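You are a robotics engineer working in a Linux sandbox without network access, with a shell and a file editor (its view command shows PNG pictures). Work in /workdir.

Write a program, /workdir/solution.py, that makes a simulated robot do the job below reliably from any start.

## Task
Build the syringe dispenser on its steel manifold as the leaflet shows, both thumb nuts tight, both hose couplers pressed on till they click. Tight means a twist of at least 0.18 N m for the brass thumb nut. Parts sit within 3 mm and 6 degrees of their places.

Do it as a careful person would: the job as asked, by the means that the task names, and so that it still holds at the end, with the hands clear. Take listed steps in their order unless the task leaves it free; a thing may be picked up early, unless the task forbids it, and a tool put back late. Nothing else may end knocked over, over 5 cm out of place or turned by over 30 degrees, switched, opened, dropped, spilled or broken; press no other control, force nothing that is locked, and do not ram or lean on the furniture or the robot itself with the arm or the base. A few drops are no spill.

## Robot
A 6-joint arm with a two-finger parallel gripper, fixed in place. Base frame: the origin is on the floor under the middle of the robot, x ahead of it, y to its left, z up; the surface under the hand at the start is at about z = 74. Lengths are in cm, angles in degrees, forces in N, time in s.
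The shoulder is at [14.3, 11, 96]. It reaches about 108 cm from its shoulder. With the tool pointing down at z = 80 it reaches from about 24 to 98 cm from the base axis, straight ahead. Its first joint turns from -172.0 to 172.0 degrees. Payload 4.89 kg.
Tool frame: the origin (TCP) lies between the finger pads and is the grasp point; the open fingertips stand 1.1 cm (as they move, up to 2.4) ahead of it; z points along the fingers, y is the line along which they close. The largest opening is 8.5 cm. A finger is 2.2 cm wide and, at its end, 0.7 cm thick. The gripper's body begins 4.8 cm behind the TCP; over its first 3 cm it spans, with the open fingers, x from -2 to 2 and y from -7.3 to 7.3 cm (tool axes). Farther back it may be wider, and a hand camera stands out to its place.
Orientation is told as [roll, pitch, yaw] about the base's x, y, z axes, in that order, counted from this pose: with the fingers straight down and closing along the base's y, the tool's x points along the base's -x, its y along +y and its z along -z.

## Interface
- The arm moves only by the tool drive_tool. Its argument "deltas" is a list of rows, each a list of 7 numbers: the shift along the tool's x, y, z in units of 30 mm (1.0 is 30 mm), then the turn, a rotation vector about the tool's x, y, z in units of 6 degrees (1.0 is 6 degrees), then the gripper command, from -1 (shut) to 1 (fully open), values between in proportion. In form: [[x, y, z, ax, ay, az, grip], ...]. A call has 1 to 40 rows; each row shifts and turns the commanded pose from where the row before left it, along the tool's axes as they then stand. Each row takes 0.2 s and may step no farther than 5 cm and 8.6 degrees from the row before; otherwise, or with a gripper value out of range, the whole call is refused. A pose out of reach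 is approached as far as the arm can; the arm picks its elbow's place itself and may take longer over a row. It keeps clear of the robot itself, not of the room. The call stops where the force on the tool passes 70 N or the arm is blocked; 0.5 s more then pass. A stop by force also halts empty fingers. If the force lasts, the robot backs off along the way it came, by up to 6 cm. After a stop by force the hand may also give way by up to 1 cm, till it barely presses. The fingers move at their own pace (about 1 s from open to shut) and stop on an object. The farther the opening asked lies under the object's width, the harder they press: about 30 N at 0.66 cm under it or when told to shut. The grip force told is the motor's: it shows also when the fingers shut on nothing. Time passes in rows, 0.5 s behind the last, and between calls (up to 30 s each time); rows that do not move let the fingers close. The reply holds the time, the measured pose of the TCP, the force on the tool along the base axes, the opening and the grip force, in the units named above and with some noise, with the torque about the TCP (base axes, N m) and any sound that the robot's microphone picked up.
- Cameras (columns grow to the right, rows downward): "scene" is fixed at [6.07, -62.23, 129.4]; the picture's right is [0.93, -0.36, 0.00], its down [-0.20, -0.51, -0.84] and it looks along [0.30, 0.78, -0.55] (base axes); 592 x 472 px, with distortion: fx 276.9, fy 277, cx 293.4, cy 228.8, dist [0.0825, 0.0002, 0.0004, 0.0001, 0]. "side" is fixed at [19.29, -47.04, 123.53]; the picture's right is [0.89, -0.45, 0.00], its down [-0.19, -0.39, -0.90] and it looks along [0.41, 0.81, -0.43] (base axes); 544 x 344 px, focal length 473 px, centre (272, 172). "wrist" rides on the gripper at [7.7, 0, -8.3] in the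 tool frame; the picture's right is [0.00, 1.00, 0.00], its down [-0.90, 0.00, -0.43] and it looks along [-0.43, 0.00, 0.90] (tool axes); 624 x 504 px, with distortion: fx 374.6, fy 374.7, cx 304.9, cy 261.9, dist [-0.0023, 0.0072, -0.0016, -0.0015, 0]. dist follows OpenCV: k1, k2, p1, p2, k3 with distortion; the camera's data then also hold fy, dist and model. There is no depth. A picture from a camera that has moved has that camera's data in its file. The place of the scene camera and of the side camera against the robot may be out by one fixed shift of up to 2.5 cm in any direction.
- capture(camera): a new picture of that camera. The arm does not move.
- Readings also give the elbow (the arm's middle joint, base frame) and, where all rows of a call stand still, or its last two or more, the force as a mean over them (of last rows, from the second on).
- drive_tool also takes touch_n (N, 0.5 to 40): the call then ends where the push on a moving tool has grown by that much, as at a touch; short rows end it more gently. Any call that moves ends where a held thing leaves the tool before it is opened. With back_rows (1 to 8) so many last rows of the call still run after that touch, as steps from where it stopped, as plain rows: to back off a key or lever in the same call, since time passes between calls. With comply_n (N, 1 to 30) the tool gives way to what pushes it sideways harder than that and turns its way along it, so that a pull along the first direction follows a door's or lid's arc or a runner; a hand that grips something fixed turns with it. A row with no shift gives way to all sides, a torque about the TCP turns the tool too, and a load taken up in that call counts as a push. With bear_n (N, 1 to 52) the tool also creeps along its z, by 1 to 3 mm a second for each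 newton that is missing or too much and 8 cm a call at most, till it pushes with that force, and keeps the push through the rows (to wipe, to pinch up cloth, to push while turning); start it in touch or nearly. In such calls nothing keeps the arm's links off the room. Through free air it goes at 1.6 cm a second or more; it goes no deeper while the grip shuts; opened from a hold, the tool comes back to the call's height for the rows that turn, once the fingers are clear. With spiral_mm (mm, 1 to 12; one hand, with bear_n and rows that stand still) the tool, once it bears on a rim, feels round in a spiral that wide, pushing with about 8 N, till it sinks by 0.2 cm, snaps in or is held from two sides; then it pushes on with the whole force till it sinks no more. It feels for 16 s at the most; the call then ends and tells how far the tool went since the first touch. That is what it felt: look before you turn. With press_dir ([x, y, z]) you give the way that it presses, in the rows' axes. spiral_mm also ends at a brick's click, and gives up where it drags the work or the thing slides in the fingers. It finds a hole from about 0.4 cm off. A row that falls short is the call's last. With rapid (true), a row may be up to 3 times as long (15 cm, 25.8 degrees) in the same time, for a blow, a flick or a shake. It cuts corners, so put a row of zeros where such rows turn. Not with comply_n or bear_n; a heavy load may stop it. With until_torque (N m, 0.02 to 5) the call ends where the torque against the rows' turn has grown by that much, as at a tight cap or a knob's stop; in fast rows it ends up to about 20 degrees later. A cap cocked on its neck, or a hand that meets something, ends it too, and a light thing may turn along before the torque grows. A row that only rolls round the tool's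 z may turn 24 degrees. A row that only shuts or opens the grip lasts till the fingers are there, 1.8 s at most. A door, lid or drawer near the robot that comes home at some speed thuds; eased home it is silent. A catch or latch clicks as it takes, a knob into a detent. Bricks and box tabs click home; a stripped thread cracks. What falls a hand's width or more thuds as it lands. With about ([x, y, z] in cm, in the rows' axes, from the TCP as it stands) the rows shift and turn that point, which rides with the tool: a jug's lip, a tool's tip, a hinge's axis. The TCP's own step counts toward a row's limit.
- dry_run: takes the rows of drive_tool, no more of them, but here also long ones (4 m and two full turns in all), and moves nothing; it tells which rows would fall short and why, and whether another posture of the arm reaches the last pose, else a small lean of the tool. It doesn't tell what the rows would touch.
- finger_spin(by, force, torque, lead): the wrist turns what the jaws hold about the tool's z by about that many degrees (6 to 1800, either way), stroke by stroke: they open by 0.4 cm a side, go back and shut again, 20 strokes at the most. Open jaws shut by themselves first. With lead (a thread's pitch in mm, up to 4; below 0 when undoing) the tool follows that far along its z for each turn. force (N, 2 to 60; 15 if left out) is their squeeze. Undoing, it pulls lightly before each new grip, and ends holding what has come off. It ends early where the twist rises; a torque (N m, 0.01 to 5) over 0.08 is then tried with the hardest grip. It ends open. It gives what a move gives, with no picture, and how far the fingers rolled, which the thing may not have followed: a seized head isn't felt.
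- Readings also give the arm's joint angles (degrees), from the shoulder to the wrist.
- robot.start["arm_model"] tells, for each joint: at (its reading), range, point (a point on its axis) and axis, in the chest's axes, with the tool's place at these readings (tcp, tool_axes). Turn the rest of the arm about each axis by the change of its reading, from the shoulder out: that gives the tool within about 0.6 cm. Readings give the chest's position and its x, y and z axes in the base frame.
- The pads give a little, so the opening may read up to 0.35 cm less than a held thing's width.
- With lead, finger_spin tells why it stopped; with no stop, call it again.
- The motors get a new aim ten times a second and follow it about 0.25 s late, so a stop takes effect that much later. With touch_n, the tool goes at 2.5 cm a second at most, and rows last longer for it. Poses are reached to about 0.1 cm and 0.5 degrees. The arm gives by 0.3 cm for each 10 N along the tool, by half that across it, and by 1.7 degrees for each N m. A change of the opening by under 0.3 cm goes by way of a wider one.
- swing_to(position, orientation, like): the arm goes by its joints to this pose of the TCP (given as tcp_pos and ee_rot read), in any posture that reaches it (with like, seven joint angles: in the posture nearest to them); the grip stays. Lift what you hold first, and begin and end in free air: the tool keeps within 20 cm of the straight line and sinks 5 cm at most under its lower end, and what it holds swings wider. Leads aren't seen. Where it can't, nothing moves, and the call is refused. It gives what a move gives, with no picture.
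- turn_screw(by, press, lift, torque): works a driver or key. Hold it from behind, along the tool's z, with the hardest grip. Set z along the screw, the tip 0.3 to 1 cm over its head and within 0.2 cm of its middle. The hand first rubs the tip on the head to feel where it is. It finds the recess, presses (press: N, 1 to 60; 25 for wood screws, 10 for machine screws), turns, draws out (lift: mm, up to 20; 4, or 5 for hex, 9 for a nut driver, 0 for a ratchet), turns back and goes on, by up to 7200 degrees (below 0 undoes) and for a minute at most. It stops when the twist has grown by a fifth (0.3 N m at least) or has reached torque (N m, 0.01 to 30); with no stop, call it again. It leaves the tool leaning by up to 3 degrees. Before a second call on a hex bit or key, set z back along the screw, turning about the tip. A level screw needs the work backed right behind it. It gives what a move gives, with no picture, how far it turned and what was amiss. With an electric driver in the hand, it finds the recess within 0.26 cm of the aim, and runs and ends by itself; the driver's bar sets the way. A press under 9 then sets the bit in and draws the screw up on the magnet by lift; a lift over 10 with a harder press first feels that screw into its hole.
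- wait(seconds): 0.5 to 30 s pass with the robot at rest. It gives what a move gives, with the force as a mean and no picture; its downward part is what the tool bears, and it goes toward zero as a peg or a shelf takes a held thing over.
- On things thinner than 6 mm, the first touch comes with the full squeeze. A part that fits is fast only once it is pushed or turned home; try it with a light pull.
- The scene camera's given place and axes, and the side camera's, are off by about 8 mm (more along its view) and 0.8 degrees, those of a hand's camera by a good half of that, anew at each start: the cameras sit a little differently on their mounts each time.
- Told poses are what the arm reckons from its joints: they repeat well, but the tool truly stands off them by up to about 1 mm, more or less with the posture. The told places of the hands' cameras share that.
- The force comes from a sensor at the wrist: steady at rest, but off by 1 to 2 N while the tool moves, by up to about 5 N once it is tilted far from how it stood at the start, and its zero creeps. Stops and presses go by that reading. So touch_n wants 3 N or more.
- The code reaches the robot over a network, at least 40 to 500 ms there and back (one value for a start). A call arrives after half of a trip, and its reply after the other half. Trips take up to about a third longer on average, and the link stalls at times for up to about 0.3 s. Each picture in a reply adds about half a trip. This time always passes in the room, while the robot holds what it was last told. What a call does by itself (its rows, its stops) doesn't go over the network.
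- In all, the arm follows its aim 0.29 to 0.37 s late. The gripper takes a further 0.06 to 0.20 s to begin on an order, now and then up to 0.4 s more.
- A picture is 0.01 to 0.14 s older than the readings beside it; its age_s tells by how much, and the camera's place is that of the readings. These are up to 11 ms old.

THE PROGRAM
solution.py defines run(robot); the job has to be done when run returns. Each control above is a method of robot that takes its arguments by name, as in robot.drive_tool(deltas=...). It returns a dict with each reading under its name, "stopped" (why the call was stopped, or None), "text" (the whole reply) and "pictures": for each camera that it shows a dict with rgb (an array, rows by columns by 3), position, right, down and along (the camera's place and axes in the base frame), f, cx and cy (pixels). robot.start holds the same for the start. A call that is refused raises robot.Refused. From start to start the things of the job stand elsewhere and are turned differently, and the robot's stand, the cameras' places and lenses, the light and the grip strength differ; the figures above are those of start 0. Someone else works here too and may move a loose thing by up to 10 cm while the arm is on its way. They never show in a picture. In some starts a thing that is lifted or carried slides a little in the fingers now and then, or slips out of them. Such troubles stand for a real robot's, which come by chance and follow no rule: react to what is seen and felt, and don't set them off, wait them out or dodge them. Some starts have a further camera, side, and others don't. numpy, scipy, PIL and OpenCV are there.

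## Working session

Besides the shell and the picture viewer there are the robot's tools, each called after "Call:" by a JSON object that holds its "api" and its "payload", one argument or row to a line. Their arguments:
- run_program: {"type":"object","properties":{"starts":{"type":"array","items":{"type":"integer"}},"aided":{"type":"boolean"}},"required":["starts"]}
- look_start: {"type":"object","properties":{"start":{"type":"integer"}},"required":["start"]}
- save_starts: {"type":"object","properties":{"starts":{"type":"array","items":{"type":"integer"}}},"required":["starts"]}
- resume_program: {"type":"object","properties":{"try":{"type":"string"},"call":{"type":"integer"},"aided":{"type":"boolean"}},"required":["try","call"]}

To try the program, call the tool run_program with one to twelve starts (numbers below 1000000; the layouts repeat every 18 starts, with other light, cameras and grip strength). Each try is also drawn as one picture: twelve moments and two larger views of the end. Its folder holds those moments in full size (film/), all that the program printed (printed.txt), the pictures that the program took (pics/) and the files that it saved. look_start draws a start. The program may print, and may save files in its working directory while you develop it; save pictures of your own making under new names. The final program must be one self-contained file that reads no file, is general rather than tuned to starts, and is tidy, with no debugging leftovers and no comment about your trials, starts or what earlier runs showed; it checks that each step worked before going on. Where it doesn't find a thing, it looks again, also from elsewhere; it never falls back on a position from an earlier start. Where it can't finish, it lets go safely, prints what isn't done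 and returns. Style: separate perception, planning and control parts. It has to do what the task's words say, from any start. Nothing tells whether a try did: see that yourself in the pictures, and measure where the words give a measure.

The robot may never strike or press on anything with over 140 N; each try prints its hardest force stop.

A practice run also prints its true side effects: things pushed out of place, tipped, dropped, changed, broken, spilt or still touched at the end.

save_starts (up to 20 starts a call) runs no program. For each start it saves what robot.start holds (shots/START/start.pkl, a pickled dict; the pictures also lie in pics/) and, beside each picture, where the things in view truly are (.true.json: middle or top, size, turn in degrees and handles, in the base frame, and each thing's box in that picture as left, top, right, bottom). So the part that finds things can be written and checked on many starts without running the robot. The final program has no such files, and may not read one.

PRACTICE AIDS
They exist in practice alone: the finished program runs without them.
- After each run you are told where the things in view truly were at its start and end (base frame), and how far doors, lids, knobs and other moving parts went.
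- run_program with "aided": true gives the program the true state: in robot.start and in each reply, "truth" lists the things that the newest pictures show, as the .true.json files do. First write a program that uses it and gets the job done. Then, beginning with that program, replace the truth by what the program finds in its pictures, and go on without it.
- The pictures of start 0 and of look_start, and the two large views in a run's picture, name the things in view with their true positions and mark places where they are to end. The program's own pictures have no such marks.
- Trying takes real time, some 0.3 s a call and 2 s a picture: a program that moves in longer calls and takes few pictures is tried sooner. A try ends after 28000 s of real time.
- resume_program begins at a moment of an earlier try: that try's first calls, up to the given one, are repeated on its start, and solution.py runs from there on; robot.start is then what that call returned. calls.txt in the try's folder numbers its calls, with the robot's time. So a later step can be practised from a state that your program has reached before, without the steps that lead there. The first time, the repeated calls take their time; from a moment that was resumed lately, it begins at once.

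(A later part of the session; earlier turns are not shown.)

Call:
{"api": "run_program", "payload": {
  "starts": [4]
}}

```text
start 4: the program ran to its end; ended at 65 s after 70 calls; force stops 0; side effects: none; picture: runs/004_start4/film.png
truly, at the start (base frame, cm): dispenser manifold middle [69.3, 7.1, 79.6], turned -70.0 degrees; seal ring middle [49.7, 2.2, 74.5], turned -2.0 degrees; amber barrel middle [65.1, 44.3, 77.2], turned -86.0 degrees; plunger middle [78.3, -8.0, 77.8], turned -94.0 degrees; seal ring middle [49.6, 36.2, 74.5], turned 107.0 degrees; amber barrel middle [51.4, 35.6, 77.2], turned -82.0 degrees; plunger middle [78.0, -12.5, 77.8], turned -94.0 degrees; seal ring middle [59.9, 55.1, 74.5], turned 9.0 degrees; amber barrel middle [60.6, 29.7, 77.2], turned 124.0 degrees; plunger middle [77.7, -17.1, 77.8], turned -94.0 degrees; seal ring middle [80.4, 18.5, 74.5], turned -91.0 degrees; amber barrel middle [67.1, 51.0, 77.2], turned 31.0 degrees; plunger middle [77.4, -21.7, 77.8], turned -94.0 degrees; clamp plate middle [63.1, -15.8, 75.9], turned -57.0 degrees; drive bar middle [57.2, -19.7, 76.1], turned -57.0 degrees; spacer sleeve middle [69.0, 25.0, 78.5], turned -86.0 degrees
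truly, at the end (base frame, cm): dispenser manifold middle [69.3, 7.1, 79.6], turned -70.0 degrees; seal ring middle [49.7, 2.2, 74.5], turned -2.0 degrees; amber barrel middle [65.1, 44.3, 77.2], turned -86.0 degrees; plunger middle [78.3, -8.0, 77.8], turned -94.0 degrees; seal ring middle [49.6, 36.2, 74.5], turned 107.0 degrees; amber barrel middle [51.4, 35.6, 77.2], turned -82.0 degrees; plunger middle [78.0, -12.5, 77.8], turned -94.0 degrees; seal ring middle [59.9, 55.1, 74.5], turned 9.0 degrees; amber barrel middle [60.6, 29.7, 77.2], turned 124.0 degrees; plunger middle [77.7, -17.1, 77.8], turned -94.0 degrees; seal ring middle [80.4, 18.5, 74.5], turned -91.0 degrees; amber barrel middle [67.1, 51.0, 77.2], turned 31.0 degrees; plunger middle [77.4, -21.7, 77.8], turned -94.0 degrees; clamp plate middle [63.1, -15.8, 75.9], turned -57.0 degrees; drive bar middle [57.2, -19.7, 76.1], turned -57.0 degrees; spacer sleeve middle [69.0, 25.0, 78.5], turned -86.0 degrees
m0 [69.25  7.08 91.64] [69.23, 7.02, 91.69] [0.0, 0.0, 20.1]
m1 [69.28  7.15 91.64] [69.24, 7.14, 91.7] [0.0, -0.1, -70.2]
m2 [69.32  7.05 91.64] [69.34, 6.85, 91.92] [-0.2, 0.1, 178.7]
m3 [76.14  9.59 90.7 ] [69.33, 6.67, 92.04] [-0.7, 0.1, 178.3]
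p0 [ 80.21 -14.    86.96] [69.35, 6.38, 91.96] [-0.7, 0.1, 177.8]
p1 [ 84.94 -14.    86.19] [69.42, 6.11, 92.05] [-0.7, 0.1, 177.8]
c0 [ 60.96 -17.03  90.64] [69.26, 5.51, 91.97] [-1.4, 0.1, 177.3]
c1 [ 67.53 -12.76  86.09] [69.26, 5.22, 91.98] [-1.4, 0.2, 176.8]
b0 [63.45 29.7  84.05] [69.17, 5.15, 92.01] [-1.4, 0.2, 176.8]
b1 [57.77 35.6  82.25] [69.07, 5.08, 91.99] [-1.4, 0.2, 176.8]
s0 [71.21 25.   87.96] [69.04, 5.09, 91.97] [-1.7, 0.4, 176.4]
r0 [52.87  2.2  79.59] [68.98, 4.9, 91.97] [-2.1, 0.1, 175.9]
o0 [ 56.16  40.   105.82] [68.92, 4.83, 92.07] [-2.4, 0.4, 175.9]
o1 [ 56.16  -5.   105.82] [68.81, 4.61, 92.18] [-2.4, 0.4, 175.4]
```

View /workdir/shots/1/pics/000_wrist.png

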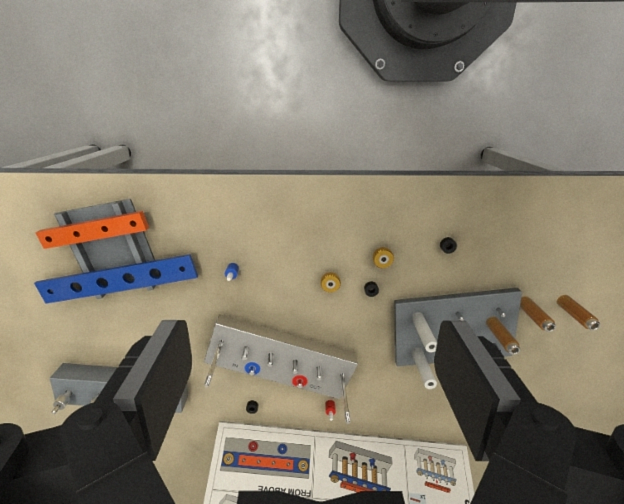

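```bash
cd /workdir && cat > dev/base.py <<'EOF'
import numpy as np, cv2, pickle, time
from scipy.spatial.transform import Rotation as Rot
R0 = np.diag([-1.0, 1.0, -1.0])
def rpy(r,p,y): return Rot.from_euler('xyz',[r,p,y],degrees=True).as_matrix()@R0
def to_rpy(R): return Rot.from_matrix(R@R0).as_euler('xyz',degrees=True)
class Arm:
    def __init__(s,robot):
        s.r=robot; s.take(robot.start); s.grip=1.0; s.sync()
    def take(s,rep):
        s.last=rep; return rep
    def sync(s):
        s.p=np.array(s.last['tcp_pos'],float); s.e=np.array(s.last['ee_rot'],float)
    def rows(s,p,e,step=4.5,ang=8.0):
        n=int(max(1,np.ceil(np.linalg.norm(p-s.p)/step),np.ceil(np.linalg.norm(e-s.e)/ang)))
        out=[];Rc=rpy(*s.e)
        for i in range(n):
            Rn=rpy(*(s.e+(e-s.e)*(i+1)/n))
            out.append([*(Rc.T@(p-s.p)/n/3.0),*(Rot.from_matrix(Rc.T@Rn).as_rotvec(degrees=True)/6.0),s.grip]); Rc=Rn
        return [[float(v) for v in r] for r in out]
    def go(s,p,e=None,grip=None,step=4.5,still=0,**kw):
        if grip is not None: s.grip=grip
        e=s.e if e is None else np.array(e,float); p=np.array(p,float)
        rows=s.rows(p,e,step)+[[0,0,0,0,0,0,s.grip]]*still
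        rep=s.take(s.r.drive_tool(deltas=rows,**kw))
        s.p=p;s.e=e
        if rep['stopped']: print('STOP',rep['stopped']); s.sync()
        return rep
    def gap(s,w):
        return s.go(s.p,grip=max(-1,min(1,w/4.25-1)))
    def snap(s,name,cam='wrist'):
        rep=s.r.capture(camera=cam); s.cap=rep; rep=dict(rep,last=s.last)
        pickle.dump(rep,open(f'{name}.pkl','wb'))
        cv2.imwrite(f'{name}.png',rep['pictures'][cam]['rgb'][...,::-1])
        return rep['pictures'][cam]
def brief(r): return ' '.join(f'{k}={r[k]}' for k in ['clock','tcp_pos','ee_rot','force','moment','finger_gap','grasp_force','stopped'])
EOF
cat dev/base.py > solution.py; cat >> solution.py <<'EOF'
def run(robot):
    a=Arm(robot)
    def look(name,tgt,dist,yaw,pitch=0):
        e=[0,pitch,yaw]; R=rpy(*e)
        cam=np.array([7.68,0,-8.27]); al=np.array([-0.43,0,0.903])+np.array([0.9,0,0.43])*0.05
        p=np.array(tgt)-R@(cam+al*dist)
        if a.p[2]<92: a.go([a.p[0],a.p[1],92])
        a.go([p[0],p[1],max(p[2],92)],e); r0=a.go(p,e)
        r=a.take(robot.wait(seconds=0.5))
        print(name,p.round(2),e,r0['tcp_pos'],r0['ee_rot'],r['tcp_pos'],r['ee_rot'])
        a.snap(name)
    look('m0',[69.3,7.1,77],24,20)
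    look('m1',[69.3,7.1,77],24,-70)
    look('m2',[69.3,7.1,77],24,110)
    look('m3',[69.3,7.1,78],24,20,-30)
    look('m4',[69.3,7.1,77],21,20,20)
    look('p0',[78,-14,79],17,0)
    look('p1',[78,-14,79],19,0,-35)
    look('c0',[61,-17,76],24,33)
    look('c1',[61,-17,76],22,33,-35)
    look('b0',[60.6,29.7,78],15,0)
    look('b1',[51.4,35.6,77],17,0,-35)
    look('s0',[69,25,80],17,0)
    look('r0',[49.7,2.2,74.5],14,0)
    look('o0',[62,40,74],42,0)
    look('o1',[62,-5,74],42,0)
    for g in (4,2,0):
        print(brief(a.gap(g))); a.snap(f'g{g}')
EOF
```

```text
(no output)
```

Call:
{"api": "run_program", "payload": {
  "starts": [4]
}}

```text
start 4: the program ran to its end; ended at 94 s after 79 calls; force stops 0; side effects: none; picture: runs/005_start4/film.png
truly, at the start (base frame, cm): dispenser manifold middle [69.3, 7.1, 79.6], turned -70.0 degrees; seal ring middle [49.7, 2.2, 74.5], turned -2.0 degrees; amber barrel middle [65.1, 44.3, 77.2], turned -86.0 degrees; plunger middle [78.3, -8.0, 77.8], turned -94.0 degrees; seal ring middle [49.6, 36.2, 74.5], turned 107.0 degrees; amber barrel middle [51.4, 35.6, 77.2], turned -82.0 degrees; plunger middle [78.0, -12.5, 77.8], turned -94.0 degrees; seal ring middle [59.9, 55.1, 74.5], turned 9.0 degrees; amber barrel middle [60.6, 29.7, 77.2], turned 124.0 degrees; plunger middle [77.7, -17.1, 77.8], turned -94.0 degrees; seal ring middle [80.4, 18.5, 74.5], turned -91.0 degrees; amber barrel middle [67.1, 51.0, 77.2], turned 31.0 degrees; plunger middle [77.4, -21.7, 77.8], turned -94.0 degrees; clamp plate middle [63.1, -15.8, 75.9], turned -57.0 degrees; drive bar middle [57.2, -19.7, 76.1], turned -57.0 degrees; spacer sleeve middle [69.0, 25.0, 78.5], turned -86.0 degrees
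truly, at the end (base frame, cm): dispenser manifold middle [69.3, 7.1, 79.6], turned -70.0 degrees; seal ring middle [49.7, 2.2, 74.5], turned -2.0 degrees; amber barrel middle [65.1, 44.3, 77.2], turned -86.0 degrees; plunger middle [78.3, -8.0, 77.8], turned -94.0 degrees; seal ring middle [49.6, 36.2, 74.5], turned 107.0 degrees; amber barrel middle [51.4, 35.6, 77.2], turned -82.0 degrees; plunger middle [78.0, -12.5, 77.8], turned -94.0 degrees; seal ring middle [59.9, 55.1, 74.5], turned 9.0 degrees; amber barrel middle [60.6, 29.7, 77.2], turned 124.0 degrees; plunger middle [77.7, -17.1, 77.8], turned -94.0 degrees; seal ring middle [80.4, 18.5, 74.5], turned -91.0 degrees; amber barrel middle [67.1, 51.0, 77.2], turned 31.0 degrees; plunger middle [77.4, -21.7, 77.8], turned -94.0 degrees; clamp plate middle [63.1, -15.8, 75.9], turned -57.0 degrees; drive bar middle [57.2, -19.7, 76.1], turned -57.0 degrees; spacer sleeve middle [69.0, 25.0, 78.5], turned -86.0 degrees
m0 [67.83  6.57 90.92] [0, 0, 20] [67.85, 6.52, 90.96] [-0.2, 0.0, 19.8] [67.85, 6.52, 90.98] [-0.2, 0.0, 19.8]
m1 [68.77  8.57 90.92] [0, 0, -70] [68.8, 8.55, 90.9] [-0.1, -0.2, -69.7] [68.8, 8.55, 90.93] [-0.1, -0.2, -69.7]
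m2 [69.83  5.63 90.92] [0, 0, 110] [69.82, 5.61, 90.95] [0.0, 0.0, 109.9] [69.81, 5.61, 90.94] [0.0, 0.0, 109.9]
m3 [61.49  4.26 89.27] [0, -30, 20] [61.49, 4.2, 89.28] [0.2, -29.9, 20.0] [61.5, 4.19, 89.3] [0.2, -29.9, 20.0]
m4 [72.52  8.27 87.61] [0, 20, 20] [72.6, 8.27, 87.65] [-0.3, 20.0, 19.9] [72.58, 8.29, 87.65] [-0.3, 19.9, 19.9]
p0 [ 79.14 -14.    86.45] [0, 0, 0] [79.24, -14.02, 86.46] [0.1, 0.1, 0.3] [79.23, -14.02, 86.49] [0.1, 0.1, 0.3]
p1 [ 72.97 -14.    86.82] [0, -35, 0] [73.05, -14.0, 86.88] [0.0, -34.9, 0.2] [73.05, -14.01, 86.9] [0.0, -34.9, 0.2]
c0 [ 59.69 -17.85  89.92] [0, 0, 33] [59.72, -17.9, 89.91] [0.2, 0.1, 32.9] [59.73, -17.9, 89.94] [0.2, 0.0, 32.9]
c1 [ 54.65 -21.12  85.43] [0, -35, 33] [54.74, -21.2, 85.48] [0.1, -35.0, 33.1] [54.74, -21.18, 85.48] [0.0, -34.9, 33.1]
b0 [62.5 29.7 83.6] [0, 0, 0] [62.51, 29.65, 83.63] [0.0, 0.2, 0.0] [62.5, 29.65, 83.65] [0.1, 0.1, 0.0]
b1 [48.06 35.6  83.75] [0, -35, 0] [48.03, 35.5, 83.85] [0.0, -34.9, 0.0] [48.02, 35.47, 83.85] [0.0, -34.9, 0.0]
s0 [70.14 25.   87.45] [0, 0, 0] [70.14, 24.94, 87.46] [0.0, 0.1, 0.1] [70.13, 24.94, 87.48] [0.0, 0.1, 0.1]
r0 [51.99  2.2  79.17] [0, 0, 0] [51.98, 2.12, 79.22] [0.0, 0.3, 0.1] [51.98, 2.12, 79.24] [0.0, 0.1, 0.1]
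o0 [ 53.51  40.   104.56] [0, 0, 0] [53.47, 39.85, 104.62] [0.0, 0.1, 0.1] [53.47, 39.85, 104.62] [0.0, 0.1, 0.1]
o1 [ 53.51  -5.   104.56] [0, 0, 0] [53.52, -5.12, 104.67] [0.0, 0.1, 0.1] [53.52, -5.12, 104.67] [0.0, 0.1, 0.1]
clock=90.6 tcp_pos=[53.52, -5.12, 104.67] ee_rot=[0.0, 0.1, 0.1] force=[-0.1, 0.3, 0.2] moment=[-0.06, 0.01, 0.01] finger_gap=4.0 grasp_force=0.2 stopped=None
clock=92.2 tcp_pos=[53.52, -5.12, 104.67] ee_rot=[0.0, 0.1, 0.1] force=[0.0, 0.2, 0.0] moment=[-0.04, 0.02, 0.0] finger_gap=2.0 grasp_force=0.0 stopped=None
clock=93.7 tcp_pos=[53.52, -5.12, 104.67] ee_rot=[0.0, 0.1, 0.1] force=[-0.1, 0.7, 0.4] moment=[-0.11, 0.01, 0.01] finger_gap=0.0 grasp_force=24.3 stopped=None
```

```bash
cd /workdir; cat > dev/mont.py <<'EOF'
import sys,cv2,numpy as np
# usage: mont.py out cols scale files...
out,cols,sc=sys.argv[1],int(sys.argv[2]),float(sys.argv[3])
ims=[]
for f in sys.argv[4:]:
    crop=None
    if ':' in f: f,c=f.split(':'); crop=[int(v) for v in c.split(',')]
    i=cv2.imread(f)
    if crop: i=i[crop[1]:crop[3],crop[0]:crop[2]]
    i=cv2.resize(i,None,fx=sc,fy=sc,interpolation=cv2.INTER_CUBIC if sc>1 else cv2.INTER_AREA)
    cv2.putText(i,f.split('/')[-1][:-4],(4,14),0,0.5,(0,255,255),1); ims.append(i)
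H=max(i.shape[0] for i in ims);W=max(i.shape[1] for i in ims)
ims=[cv2.copyMakeBorder(i,0,H-i.shape[0],0,W-i.shape[1],0) for i in ims]
while len(ims)%cols: ims.append(np.zeros_like(ims[0]))
cv2.imwrite(out,np.vstack([np.hstack(ims[r:r+cols]) for r in range(0,len(ims),cols)]))
EOF
cd runs/005_start4; python3 ../../dev/mont.py /tmp/v1.png 3 1 m0.png m1.png m3.png m4.png p0.png p1.png c0.png c1.png b0.png;  python3 ../../dev/mont.py /tmp/v2.png 3 1 b1.png s0.png r0.png o0.png g2.png g0.png
```

```text
(no output)
```

View /tmp/v1.png

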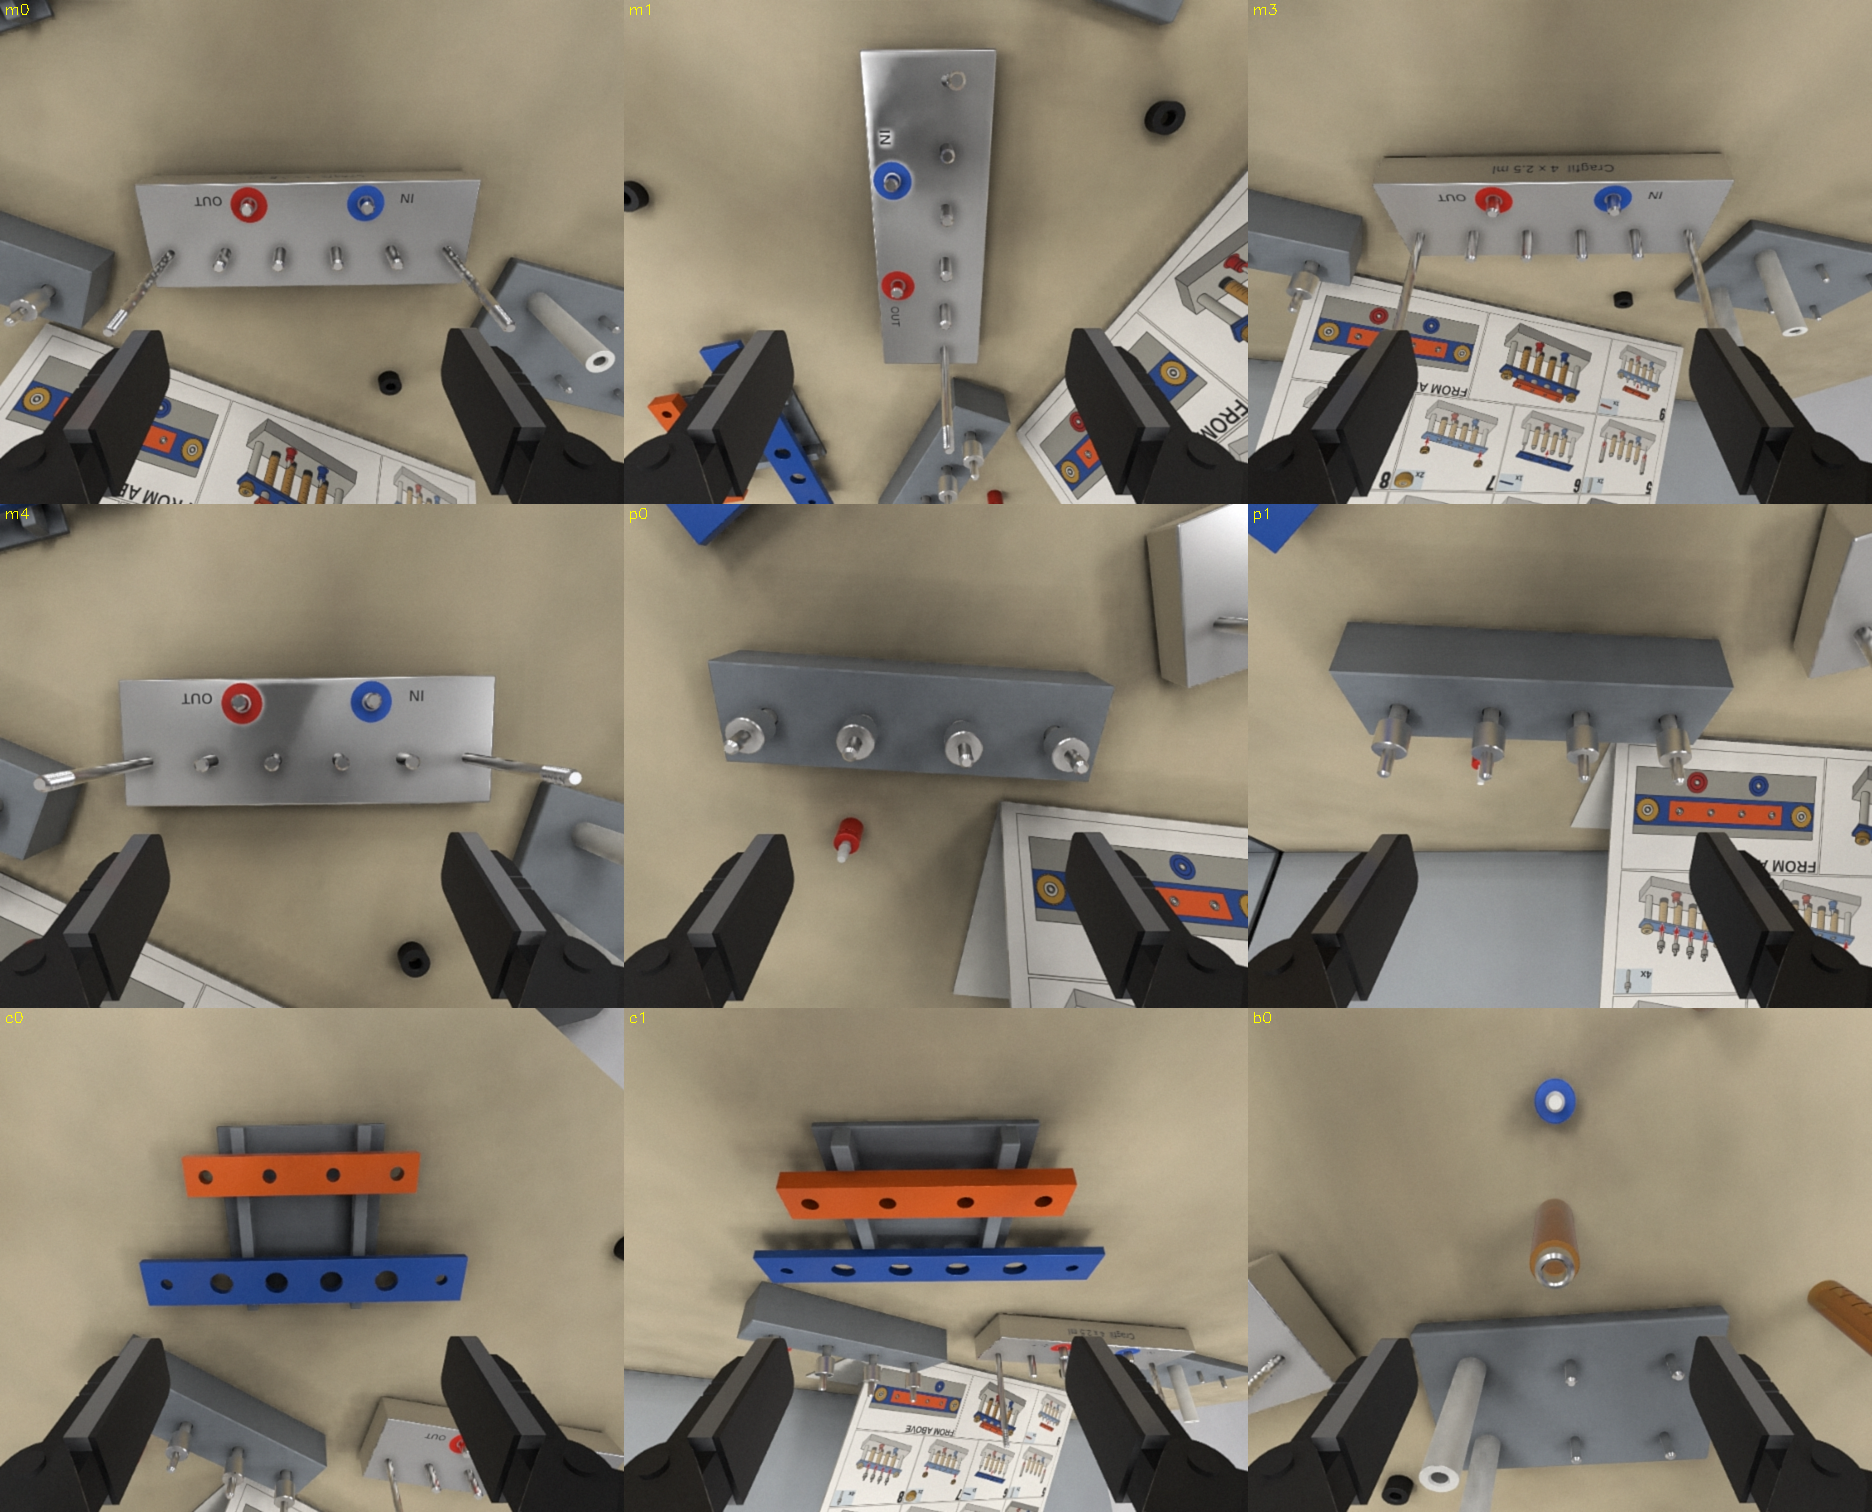

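View /tmp/v2.png

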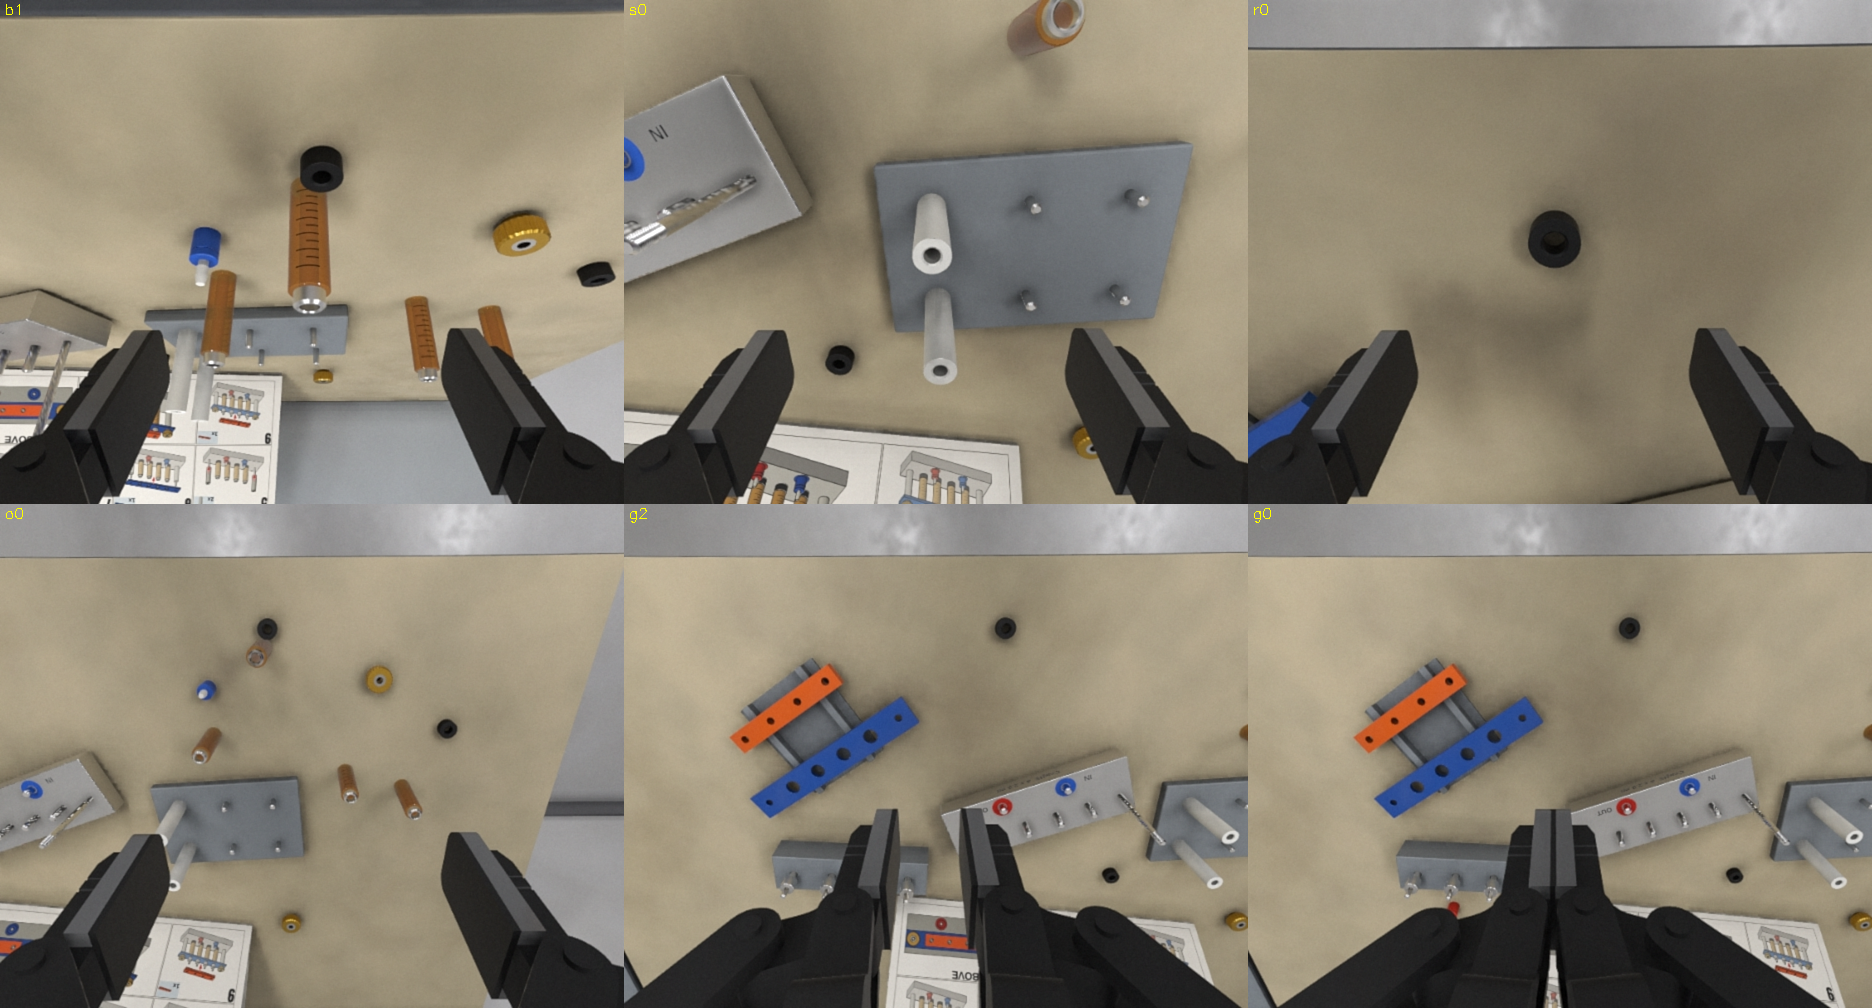

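Call:
{"api": "save_starts", "payload": {
  "starts": [100,101,102,103,104,105,106,107,108,109,110,111,112,113,114,115,116,117,118,119]
}}

```text
shots/100: start.pkl, pics/000_scene.true.json, pics/000_wrist.true.json, pics/000_side.true.json
shots/101: start.pkl, pics/000_scene.true.json, pics/000_wrist.true.json, pics/000_side.true.json
shots/102: start.pkl, pics/000_scene.true.json, pics/000_wrist.true.json, pics/000_side.true.json
shots/103: start.pkl, pics/000_scene.true.json, pics/000_wrist.true.json, pics/000_side.true.json
shots/104: start.pkl, pics/000_scene.true.json, pics/000_wrist.true.json, pics/000_side.true.json
shots/105: start.pkl, pics/000_scene.true.json, pics/000_wrist.true.json, pics/000_side.true.json
shots/106: start.pkl, pics/000_scene.true.json, pics/000_wrist.true.json, pics/000_side.true.json
shots/107: start.pkl, pics/000_scene.true.json, pics/000_wrist.true.json, pics/000_side.true.json
shots/108: start.pkl, pics/000_scene.true.json, pics/000_wrist.true.json, pics/000_side.true.json
shots/109: start.pkl, pics/000_scene.true.json, pics/000_wrist.true.json, pics/000_side.true.json
shots/110: start.pkl, pics/000_scene.true.json, pics/000_wrist.true.json, pics/000_side.true.json
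shots/111: start.pkl, pics/000_scene.true.json, pics/000_wrist.true.json, pics/000_side.true.json
shots/112: start.pkl, pics/000_scene.true.json, pics/000_wrist.true.json, pics/000_side.true.json
shots/113: start.pkl, pics/000_scene.true.json, pics/000_wrist.true.json, pics/000_side.true.json
shots/114: start.pkl, pics/000_scene.true.json, pics/000_wrist.true.json, pics/000_side.true.json
shots/115: start.pkl, pics/000_scene.true.json, pics/000_wrist.true.json, pics/000_side.true.json
shots/116: start.pkl, pics/000_scene.true.json, pics/000_wrist.true.json, pics/000_side.true.json
shots/117: start.pkl, pics/000_scene.true.json, pics/000_wrist.true.json, pics/000_side.true.json
shots/118: start.pkl, pics/000_scene.true.json, pics/000_wrist.true.json, pics/000_side.true.json
shots/119: start.pkl, pics/000_scene.true.json, pics/000_wrist.true.json, pics/000_side.true.json
```

```bash
cd /workdir; python3 -c "
import pickle,numpy as np,sys,json,glob
sys.path.insert(0,'dev')
from base import *
for s in list(range(100,120))+[1,4]:
    d=pickle.load(open(f'shots/{s}/start.pkl','rb'))
    p=d['pictures']['wrist']
    R=np.array(d['arm_model']['tool_axes']).T
    T=json.load(open(f'shots/{s}/pics/000_scene.true.json'))['things']
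    m=[t for t in T if 'manifold' in t['name']]
    print(s,s%18,np.round(R.T@(p['position']-d['tcp_pos']),2),np.round(R.T@p['along'],3),p['f'],p['cx'],p['rgb'].shape,list(d['pictures']),d['tcp_pos'],[(t['centre'],t['yaw']) for t in m], d['pictures'].get('side',{}).get('position'))
"
```

```text
100 10 [ 7.72 -0.04 -8.29] [-0.43  -0.001  0.903] 374.6 304.9 (504, 624, 3) ['scene', 'wrist', 'side'] [55.48, 2.81, 99.8] [([72.0, 22.4, 79.6], -80.0)] [ 28.51  89.48 122.55]
101 11 [ 7.67  0.02 -8.26] [-0.43   0.     0.903] 374.6 304.9 (504, 624, 3) ['scene', 'wrist', 'side'] [46.67, 32.15, 107.95] [([60.5, 7.6, 79.6], -75.0)] [-38.01  86.4  121.88]
102 12 [ 7.7  -0.03 -8.26] [-0.431 -0.001  0.902] 374.6 304.9 (504, 624, 3) ['scene', 'wrist', 'side'] [55.27, -15.85, 106.11] [([72.8, 17.5, 79.6], -102.0)] [ 33.21  93.3  115.66]
103 13 [ 7.65 -0.01 -8.27] [-0.43   0.001  0.903] 374.6 304.9 (504, 624, 3) ['scene', 'wrist', 'side'] [52.46, 34.83, 103.51] [([66.3, 27.0, 79.6], 73.0)] [ 15.51 -45.18 111.92]
104 14 [ 7.72 -0.01 -8.28] [-0.43   0.001  0.903] 374.6 304.9 (504, 624, 3) ['scene', 'wrist', 'side'] [20.74, 41.9, 99.36] [([62.9, 11.0, 79.6], -107.0)] [ 31.14 102.37 119.52]
105 15 [ 7.73  0.01 -8.24] [-0.429 -0.002  0.903] 374.6 304.9 (504, 624, 3) ['scene', 'wrist', 'side'] [60.5, -17.48, 108.94] [([71.2, 15.2, 79.6], -81.0)] [ 18.56  75.73 109.61]
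106 16 [ 7.68  0.01 -8.28] [-0.429  0.     0.903] 374.6 304.9 (504, 624, 3) ['scene', 'wrist', 'side'] [54.49, -17.73, 107.59] [([53.7, 14.0, 79.6], -86.0)] [  5.81  90.6  118.18]
107 17 [ 7.68  0.01 -8.29] [-0.431 -0.001  0.902] 374.6 304.9 (504, 624, 3) ['scene', 'wrist', 'side'] [48.82, 20.27, 105.91] [([69.0, 29.8, 79.6], -92.0)] [-3.0000e-02  9.4830e+01  1.1805e+02]
108 0 [ 7.7   0.03 -8.26] [-0.431  0.     0.903] 374.6 304.9 (504, 624, 3) ['scene', 'wrist', 'side'] [53.34, -16.18, 103.89] [([70.1, 20.9, 79.6], 179.0)] [ 18.62 113.76 106.78]
109 1 [ 7.71  0.03 -8.28] [-0.43   0.001  0.903] 374.6 304.9 (504, 624, 3) ['scene', 'wrist', 'side'] [45.11, -33.57, 99.25] [([59.9, -34.6, 79.6], 71.0)] [ 21.85  78.55 140.58]
110 2 [ 7.73 -0.   -8.26] [-0.431 -0.001  0.903] 374.6 304.9 (504, 624, 3) ['scene', 'wrist', 'side'] [54.77, 11.96, 101.9] [([71.3, 20.4, 79.6], -90.0)] [ 20.2   86.96 122.63]
111 3 [ 7.65  0.02 -8.27] [-0.43  -0.     0.903] 374.6 304.9 (504, 624, 3) ['scene', 'wrist', 'side'] [57.23, -23.3, 107.8] [([57.6, 20.0, 79.6], -96.0)] [ 11.91  89.63 123.83]
112 4 [ 7.66 -0.02 -8.28] [-0.43   0.001  0.903] 374.6 304.9 (504, 624, 3) ['scene', 'wrist', 'side'] [54.75, -12.06, 109.54] [([69.3, 7.1, 79.6], -70.0)] [ -2.67 -48.97 106.07]
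113 5 [ 7.66  0.   -8.27] [-0.431  0.     0.903] 374.6 304.9 (504, 624, 3) ['scene', 'wrist', 'side'] [62.65, -4.07, 99.69] [([56.4, 13.5, 79.6], -97.0)] [ -0.25 119.88 111.93]
114 6 [ 7.69  0.01 -8.32] [-0.43   0.001  0.903] 374.6 304.9 (504, 624, 3) ['scene', 'wrist', 'side'] [54.39, 13.64, 109.16] [([68.6, 13.3, 79.6], -92.0)] [ -0.87 112.26 113.77]
115 7 [ 7.72  0.04 -8.27] [-0.429 -0.     0.903] 374.6 304.9 (504, 624, 3) ['scene', 'wrist', 'side'] [28.99, 53.9, 106.19] [([72.8, 26.5, 79.6], -118.0)] [ 23.75 -49.27 117.15]
116 8 [ 7.68 -0.01 -8.29] [-0.43  -0.     0.903] 374.6 304.9 (504, 624, 3) ['scene', 'wrist', 'side'] [59.9, 13.07, 104.74] [([73.2, 21.4, 79.6], 1.0)] [ 20.39  96.94 111.36]
117 9 [ 7.66  0.03 -8.29] [-0.431 -0.     0.902] 374.6 304.9 (504, 624, 3) ['scene', 'wrist', 'side'] [50.16, -8.24, 102.54] [([76.5, 12.6, 79.6], -153.0)] [ 44.08  94.84 122.18]
118 10 [ 7.67  0.03 -8.29] [-0.43   0.     0.903] 374.6 304.9 (504, 624, 3) ['scene', 'wrist', 'side'] [49.61, 36.88, 103.67] [([72.0, 22.4, 79.6], -80.0)] [ 33.2   90.47 126.3 ]
119 11 [ 7.68  0.04 -8.27] [-0.431  0.001  0.902] 374.6 304.9 (504, 624, 3) ['scene', 'wrist', 'side'] [47.74, 28.41, 108.99] [([60.5, 7.6, 79.6], -75.0)] [ -3.88  72.2  117.63]
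1 1 [ 7.4  -0.02 -7.62] [-0.429  0.     0.903] 374.6 304.9 (504, 624, 3) ['scene', 'wrist', 'side'] [32.02, -30.92, 109.64] [([59.9, -34.6, 79.6], 71.0)] [ -2.95 -90.78 111.42]
4 4 [ 7.67  0.01 -8.28] [-0.43   0.001  0.903] 374.6 304.9 (504, 624, 3) ['scene', 'wrist', 'side'] [64.42, 0.09, 105.25] [([69.3, 7.1, 79.6], -70.0)] [ 24.77 -62.96 119.7 ]
```

```bash
cd /workdir
cat dev/base.py > solution.py; cat >> solution.py <<'EOF'
def run(robot):
    a=Arm(robot)
    c=robot.start['pictures']['side']
    P=c['position']+c['along']*38
    P[2]=c['position'][2]-24
    az=np.degrees(np.arctan2(c['along'][1],c['along'][0]))
    a.go([a.p[0],a.p[1],110]); a.go([P[0],P[1],110])
    for n,yaw,g in (('h0',az-90,8.5),('h1',az,8.5),('h2',az,2.6),('h3',az-90,2.6),('h4',az,0.5)):
        a.gap(g); r=a.go(P,[0,0,yaw],still=2); print(n,brief(r)); a.snap(n,'side')
    a.go(P+[0,0,-9],still=2); a.snap('h5','side')
    a.go(a.p,[0,0,az-90],still=2); a.snap('h6','side')
    # small moves: is there stiction?
    for d in ([0.05,0,0],[0.05,0,0],[-0.05,0,0],[-0.05,0,0],[0,0.05,0],[0,0.05,0],[0,-0.05,0],[0,-0.05,0],[0,0,-0.1],[0,0,0.1],[0.2,0,0],[-0.2,0,0],[0,0,-3],[0,0,3]):
        t=time.time(); r=a.go(a.p+d); print(d,np.round(np.array(r['tcp_pos'])-a.p,3),r['ee_rot'],r['clock'],round(time.time()-t,2))
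EOF
```

```text
(no output)
```

Call:
{"api": "run_program", "payload": {
  "starts": [0]
}}

```text
start 0: the program ran to its end; ended at 52 s after 35 calls; force stops 0; side effects: none; picture: runs/007_start0/film.png
truly, at the start (base frame, cm): dispenser manifold middle [70.1, 20.9, 79.6], turned 179.0 degrees; seal ring middle [63.3, 75.0, 74.5], turned 61.0 degrees; amber barrel middle [74.7, 65.2, 77.2], turned 121.0 degrees; plunger middle [75.2, 8.9, 77.8], turned -96.0 degrees; seal ring middle [47.4, 51.4, 74.5], turned 65.0 degrees; amber barrel middle [79.4, 38.7, 77.2], turned -16.0 degrees; plunger middle [74.6, 4.4, 77.8], turned -96.0 degrees; seal ring middle [56.4, 29.2, 74.5], turned 107.0 degrees; amber barrel middle [52.2, 49.5, 74.9], turned -113.0 degrees; plunger middle [74.1, -0.2, 77.8], turned -96.0 degrees; seal ring middle [53.0, 15.0, 74.5], turned -27.0 degrees; amber barrel middle [60.8, 54.6, 77.2], turned 147.0 degrees; plunger middle [73.6, -4.8, 77.8], turned -96.0 degrees; clamp plate middle [64.9, 4.4, 75.9], turned -78.0 degrees; drive bar middle [58.0, 2.9, 76.1], turned -78.0 degrees; spacer sleeve middle [70.1, 45.7, 78.5], turned -100.0 degrees
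truly, at the end (base frame, cm): dispenser manifold middle [70.1, 20.9, 79.6], turned 179.0 degrees; plunger middle [75.2, 8.9, 77.8], turned -96.0 degrees; seal ring middle [47.4, 51.4, 74.5], turned 65.0 degrees; amber barrel middle [79.4, 38.7, 77.2], turned -16.0 degrees; plunger middle [74.6, 4.4, 77.8], turned -96.0 degrees; amber barrel middle [52.2, 49.5, 74.9], turned -113.0 degrees; plunger middle [74.1, -0.2, 77.8], turned -96.0 degrees; amber barrel middle [60.8, 54.6, 77.2], turned 147.0 degrees; plunger middle [73.6, -4.8, 77.8], turned -96.0 degrees; clamp plate middle [64.9, 4.4, 75.9], turned -78.0 degrees; drive bar middle [58.0, 2.9, 76.1], turned -78.0 degrees; brass thumb nut middle [59.0, 44.4, 74.7], turned -142.0 degrees; blue hose coupler middle [51.1, 2.7, 75.6], turned -32.0 degrees; red hose coupler middle [47.8, 16.7, 75.6], turned 90.0 degrees; plate rest middle [61.5, 3.7, 74.8], turned -78.0 degrees
h0 clock=6.1 tcp_pos=[34.73, -16.45, 99.54] ee_rot=[0.2, -0.2, -26.7] force=[0.4, 0.2, 0.0] moment=[-0.03, 0.05, 0.0] finger_gap=8.51 grasp_force=0.1 stopped=None
h1 clock=11.7 tcp_pos=[34.75, -16.43, 99.54] ee_rot=[0.0, -0.1, 63.0] force=[0.6, -0.3, 0.0] moment=[0.04, 0.08, 0.0] finger_gap=8.51 grasp_force=0.0 stopped=None
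h2 clock=16.0 tcp_pos=[34.75, -16.43, 99.54] ee_rot=[0.0, -0.1, 63.0] force=[0.6, 0.0, 0.0] moment=[0.0, 0.08, -0.01] finger_gap=2.56 grasp_force=0.1 stopped=None
h3 clock=21.5 tcp_pos=[34.74, -16.42, 99.55] ee_rot=[-0.1, -0.3, -26.6] force=[-0.2, -0.2, -0.5] moment=[0.03, -0.02, 0.0] finger_gap=2.56 grasp_force=0.0 stopped=None
h4 clock=27.6 tcp_pos=[34.75, -16.4, 99.55] ee_rot=[0.1, -0.2, 63.4] force=[0.2, 0.1, -0.1] moment=[-0.01, 0.02, 0.0] finger_gap=0.51 grasp_force=0.0 stopped=None
[0.05, 0, 0] [-0.003 -0.043  0.01 ] [0.0, 0.0, -26.6] 36.2 1.15
[0.05, 0, 0] [-0.053 -0.043  0.01 ] [0.0, 0.0, -26.6] 37.4 1.64
[-0.05, 0, 0] [-0.003 -0.043  0.01 ] [0.0, 0.0, -26.6] 38.6 0.83
[-0.05, 0, 0] [ 0.047 -0.043  0.01 ] [0.0, 0.0, -26.6] 39.9 0.86
[0, 0.05, 0] [ 0.047 -0.093  0.01 ] [0.0, 0.0, -26.6] 41.1 0.95
[0, 0.05, 0] [-0.033 -0.013  0.02 ] [0.0, -0.1, -26.6] 42.3 0.96
[0, -0.05, 0] [ 0.037 -0.093  0.   ] [0.0, 0.0, -26.6] 43.5 1.7
[0, -0.05, 0] [ 0.027 -0.023  0.   ] [0.0, 0.0, -26.6] 44.7 0.92
[0, 0, -0.1] [ 0.037 -0.033  0.01 ] [0.0, 0.0, -26.6] 45.9 0.9
[0, 0, 0.1] [ 0.027 -0.023  0.   ] [0.0, 0.0, -26.6] 47.1 0.96
[0.2, 0, 0] [ 0.037 -0.103  0.   ] [0.0, 0.0, -26.6] 48.4 0.88
[-0.2, 0, 0] [-0.003 -0.033 -0.01 ] [0.0, -0.1, -26.6] 49.5 1.38
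[0, 0, -3] [ 0.047 -0.053 -0.04 ] [0.1, 0.1, -26.6] 50.8 0.72
[0, 0, 3] [-0.043 -0.013  0.06 ] [0.0, -0.1, -26.6] 52.0 0.76
```

```bash
cd /workdir/runs/007_start0; cat > /tmp/ortho.py <<'EOF'
import sys,pickle,numpy as np,cv2
sys.path.insert(0,'/workdir/dev')
from base import *
out=[]
for n,ax in (('h0',0),('h3',0),('h6',0),('h1',1),('h2',1),('h5',1)):
    d=pickle.load(open(n+'.pkl','rb')); c=d['pictures']['side']; l=d['last']
    R=rpy(*l['ee_rot']); p=np.array(l['tcp_pos'])
    s=22.0
    a,z=np.meshgrid(np.arange(-13,13,1/s),np.arange(-22,4,1/s))
    P=p+a[...,None]*R[:,ax]+z[...,None]*R[:,2]-c['position']
    u=c['f']*(P@c['right'])/(P@c['along'])+c['cx']; v=c['f']*(P@c['down'])/(P@c['along'])+c['cy']
    im=cv2.remap(c['rgb'][...,::-1].copy(),u.astype('f4'),v.astype('f4'),cv2.INTER_CUBIC)
    im=(255*(im/255.)**0.55).astype('u1')
    for k in range(-12,13,2):
        cv2.line(im,(int((k+13)*s),0),(int((k+13)*s),im.shape[0]),(0,255,255) if k==0 else (90,160,90),1); cv2.putText(im,str(k),(int((k+13)*s),12),0,0.4,(0,0,255))
    for k in range(-22,4,2):
        cv2.line(im,(0,int((k+22)*s)),(im.shape[1],int((k+22)*s)),(0,255,255) if k==0 else (90,160,90),1); cv2.putText(im,str(k),(0,int((k+22)*s)),0,0.4,(0,0,255))
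    out.append(im)
cv2.imwrite('/tmp/v1.png',np.vstack([np.hstack(out[:3]),np.hstack(out[3:])]))
EOF
python3 /tmp/ortho.py
```

```text
(no output)
```

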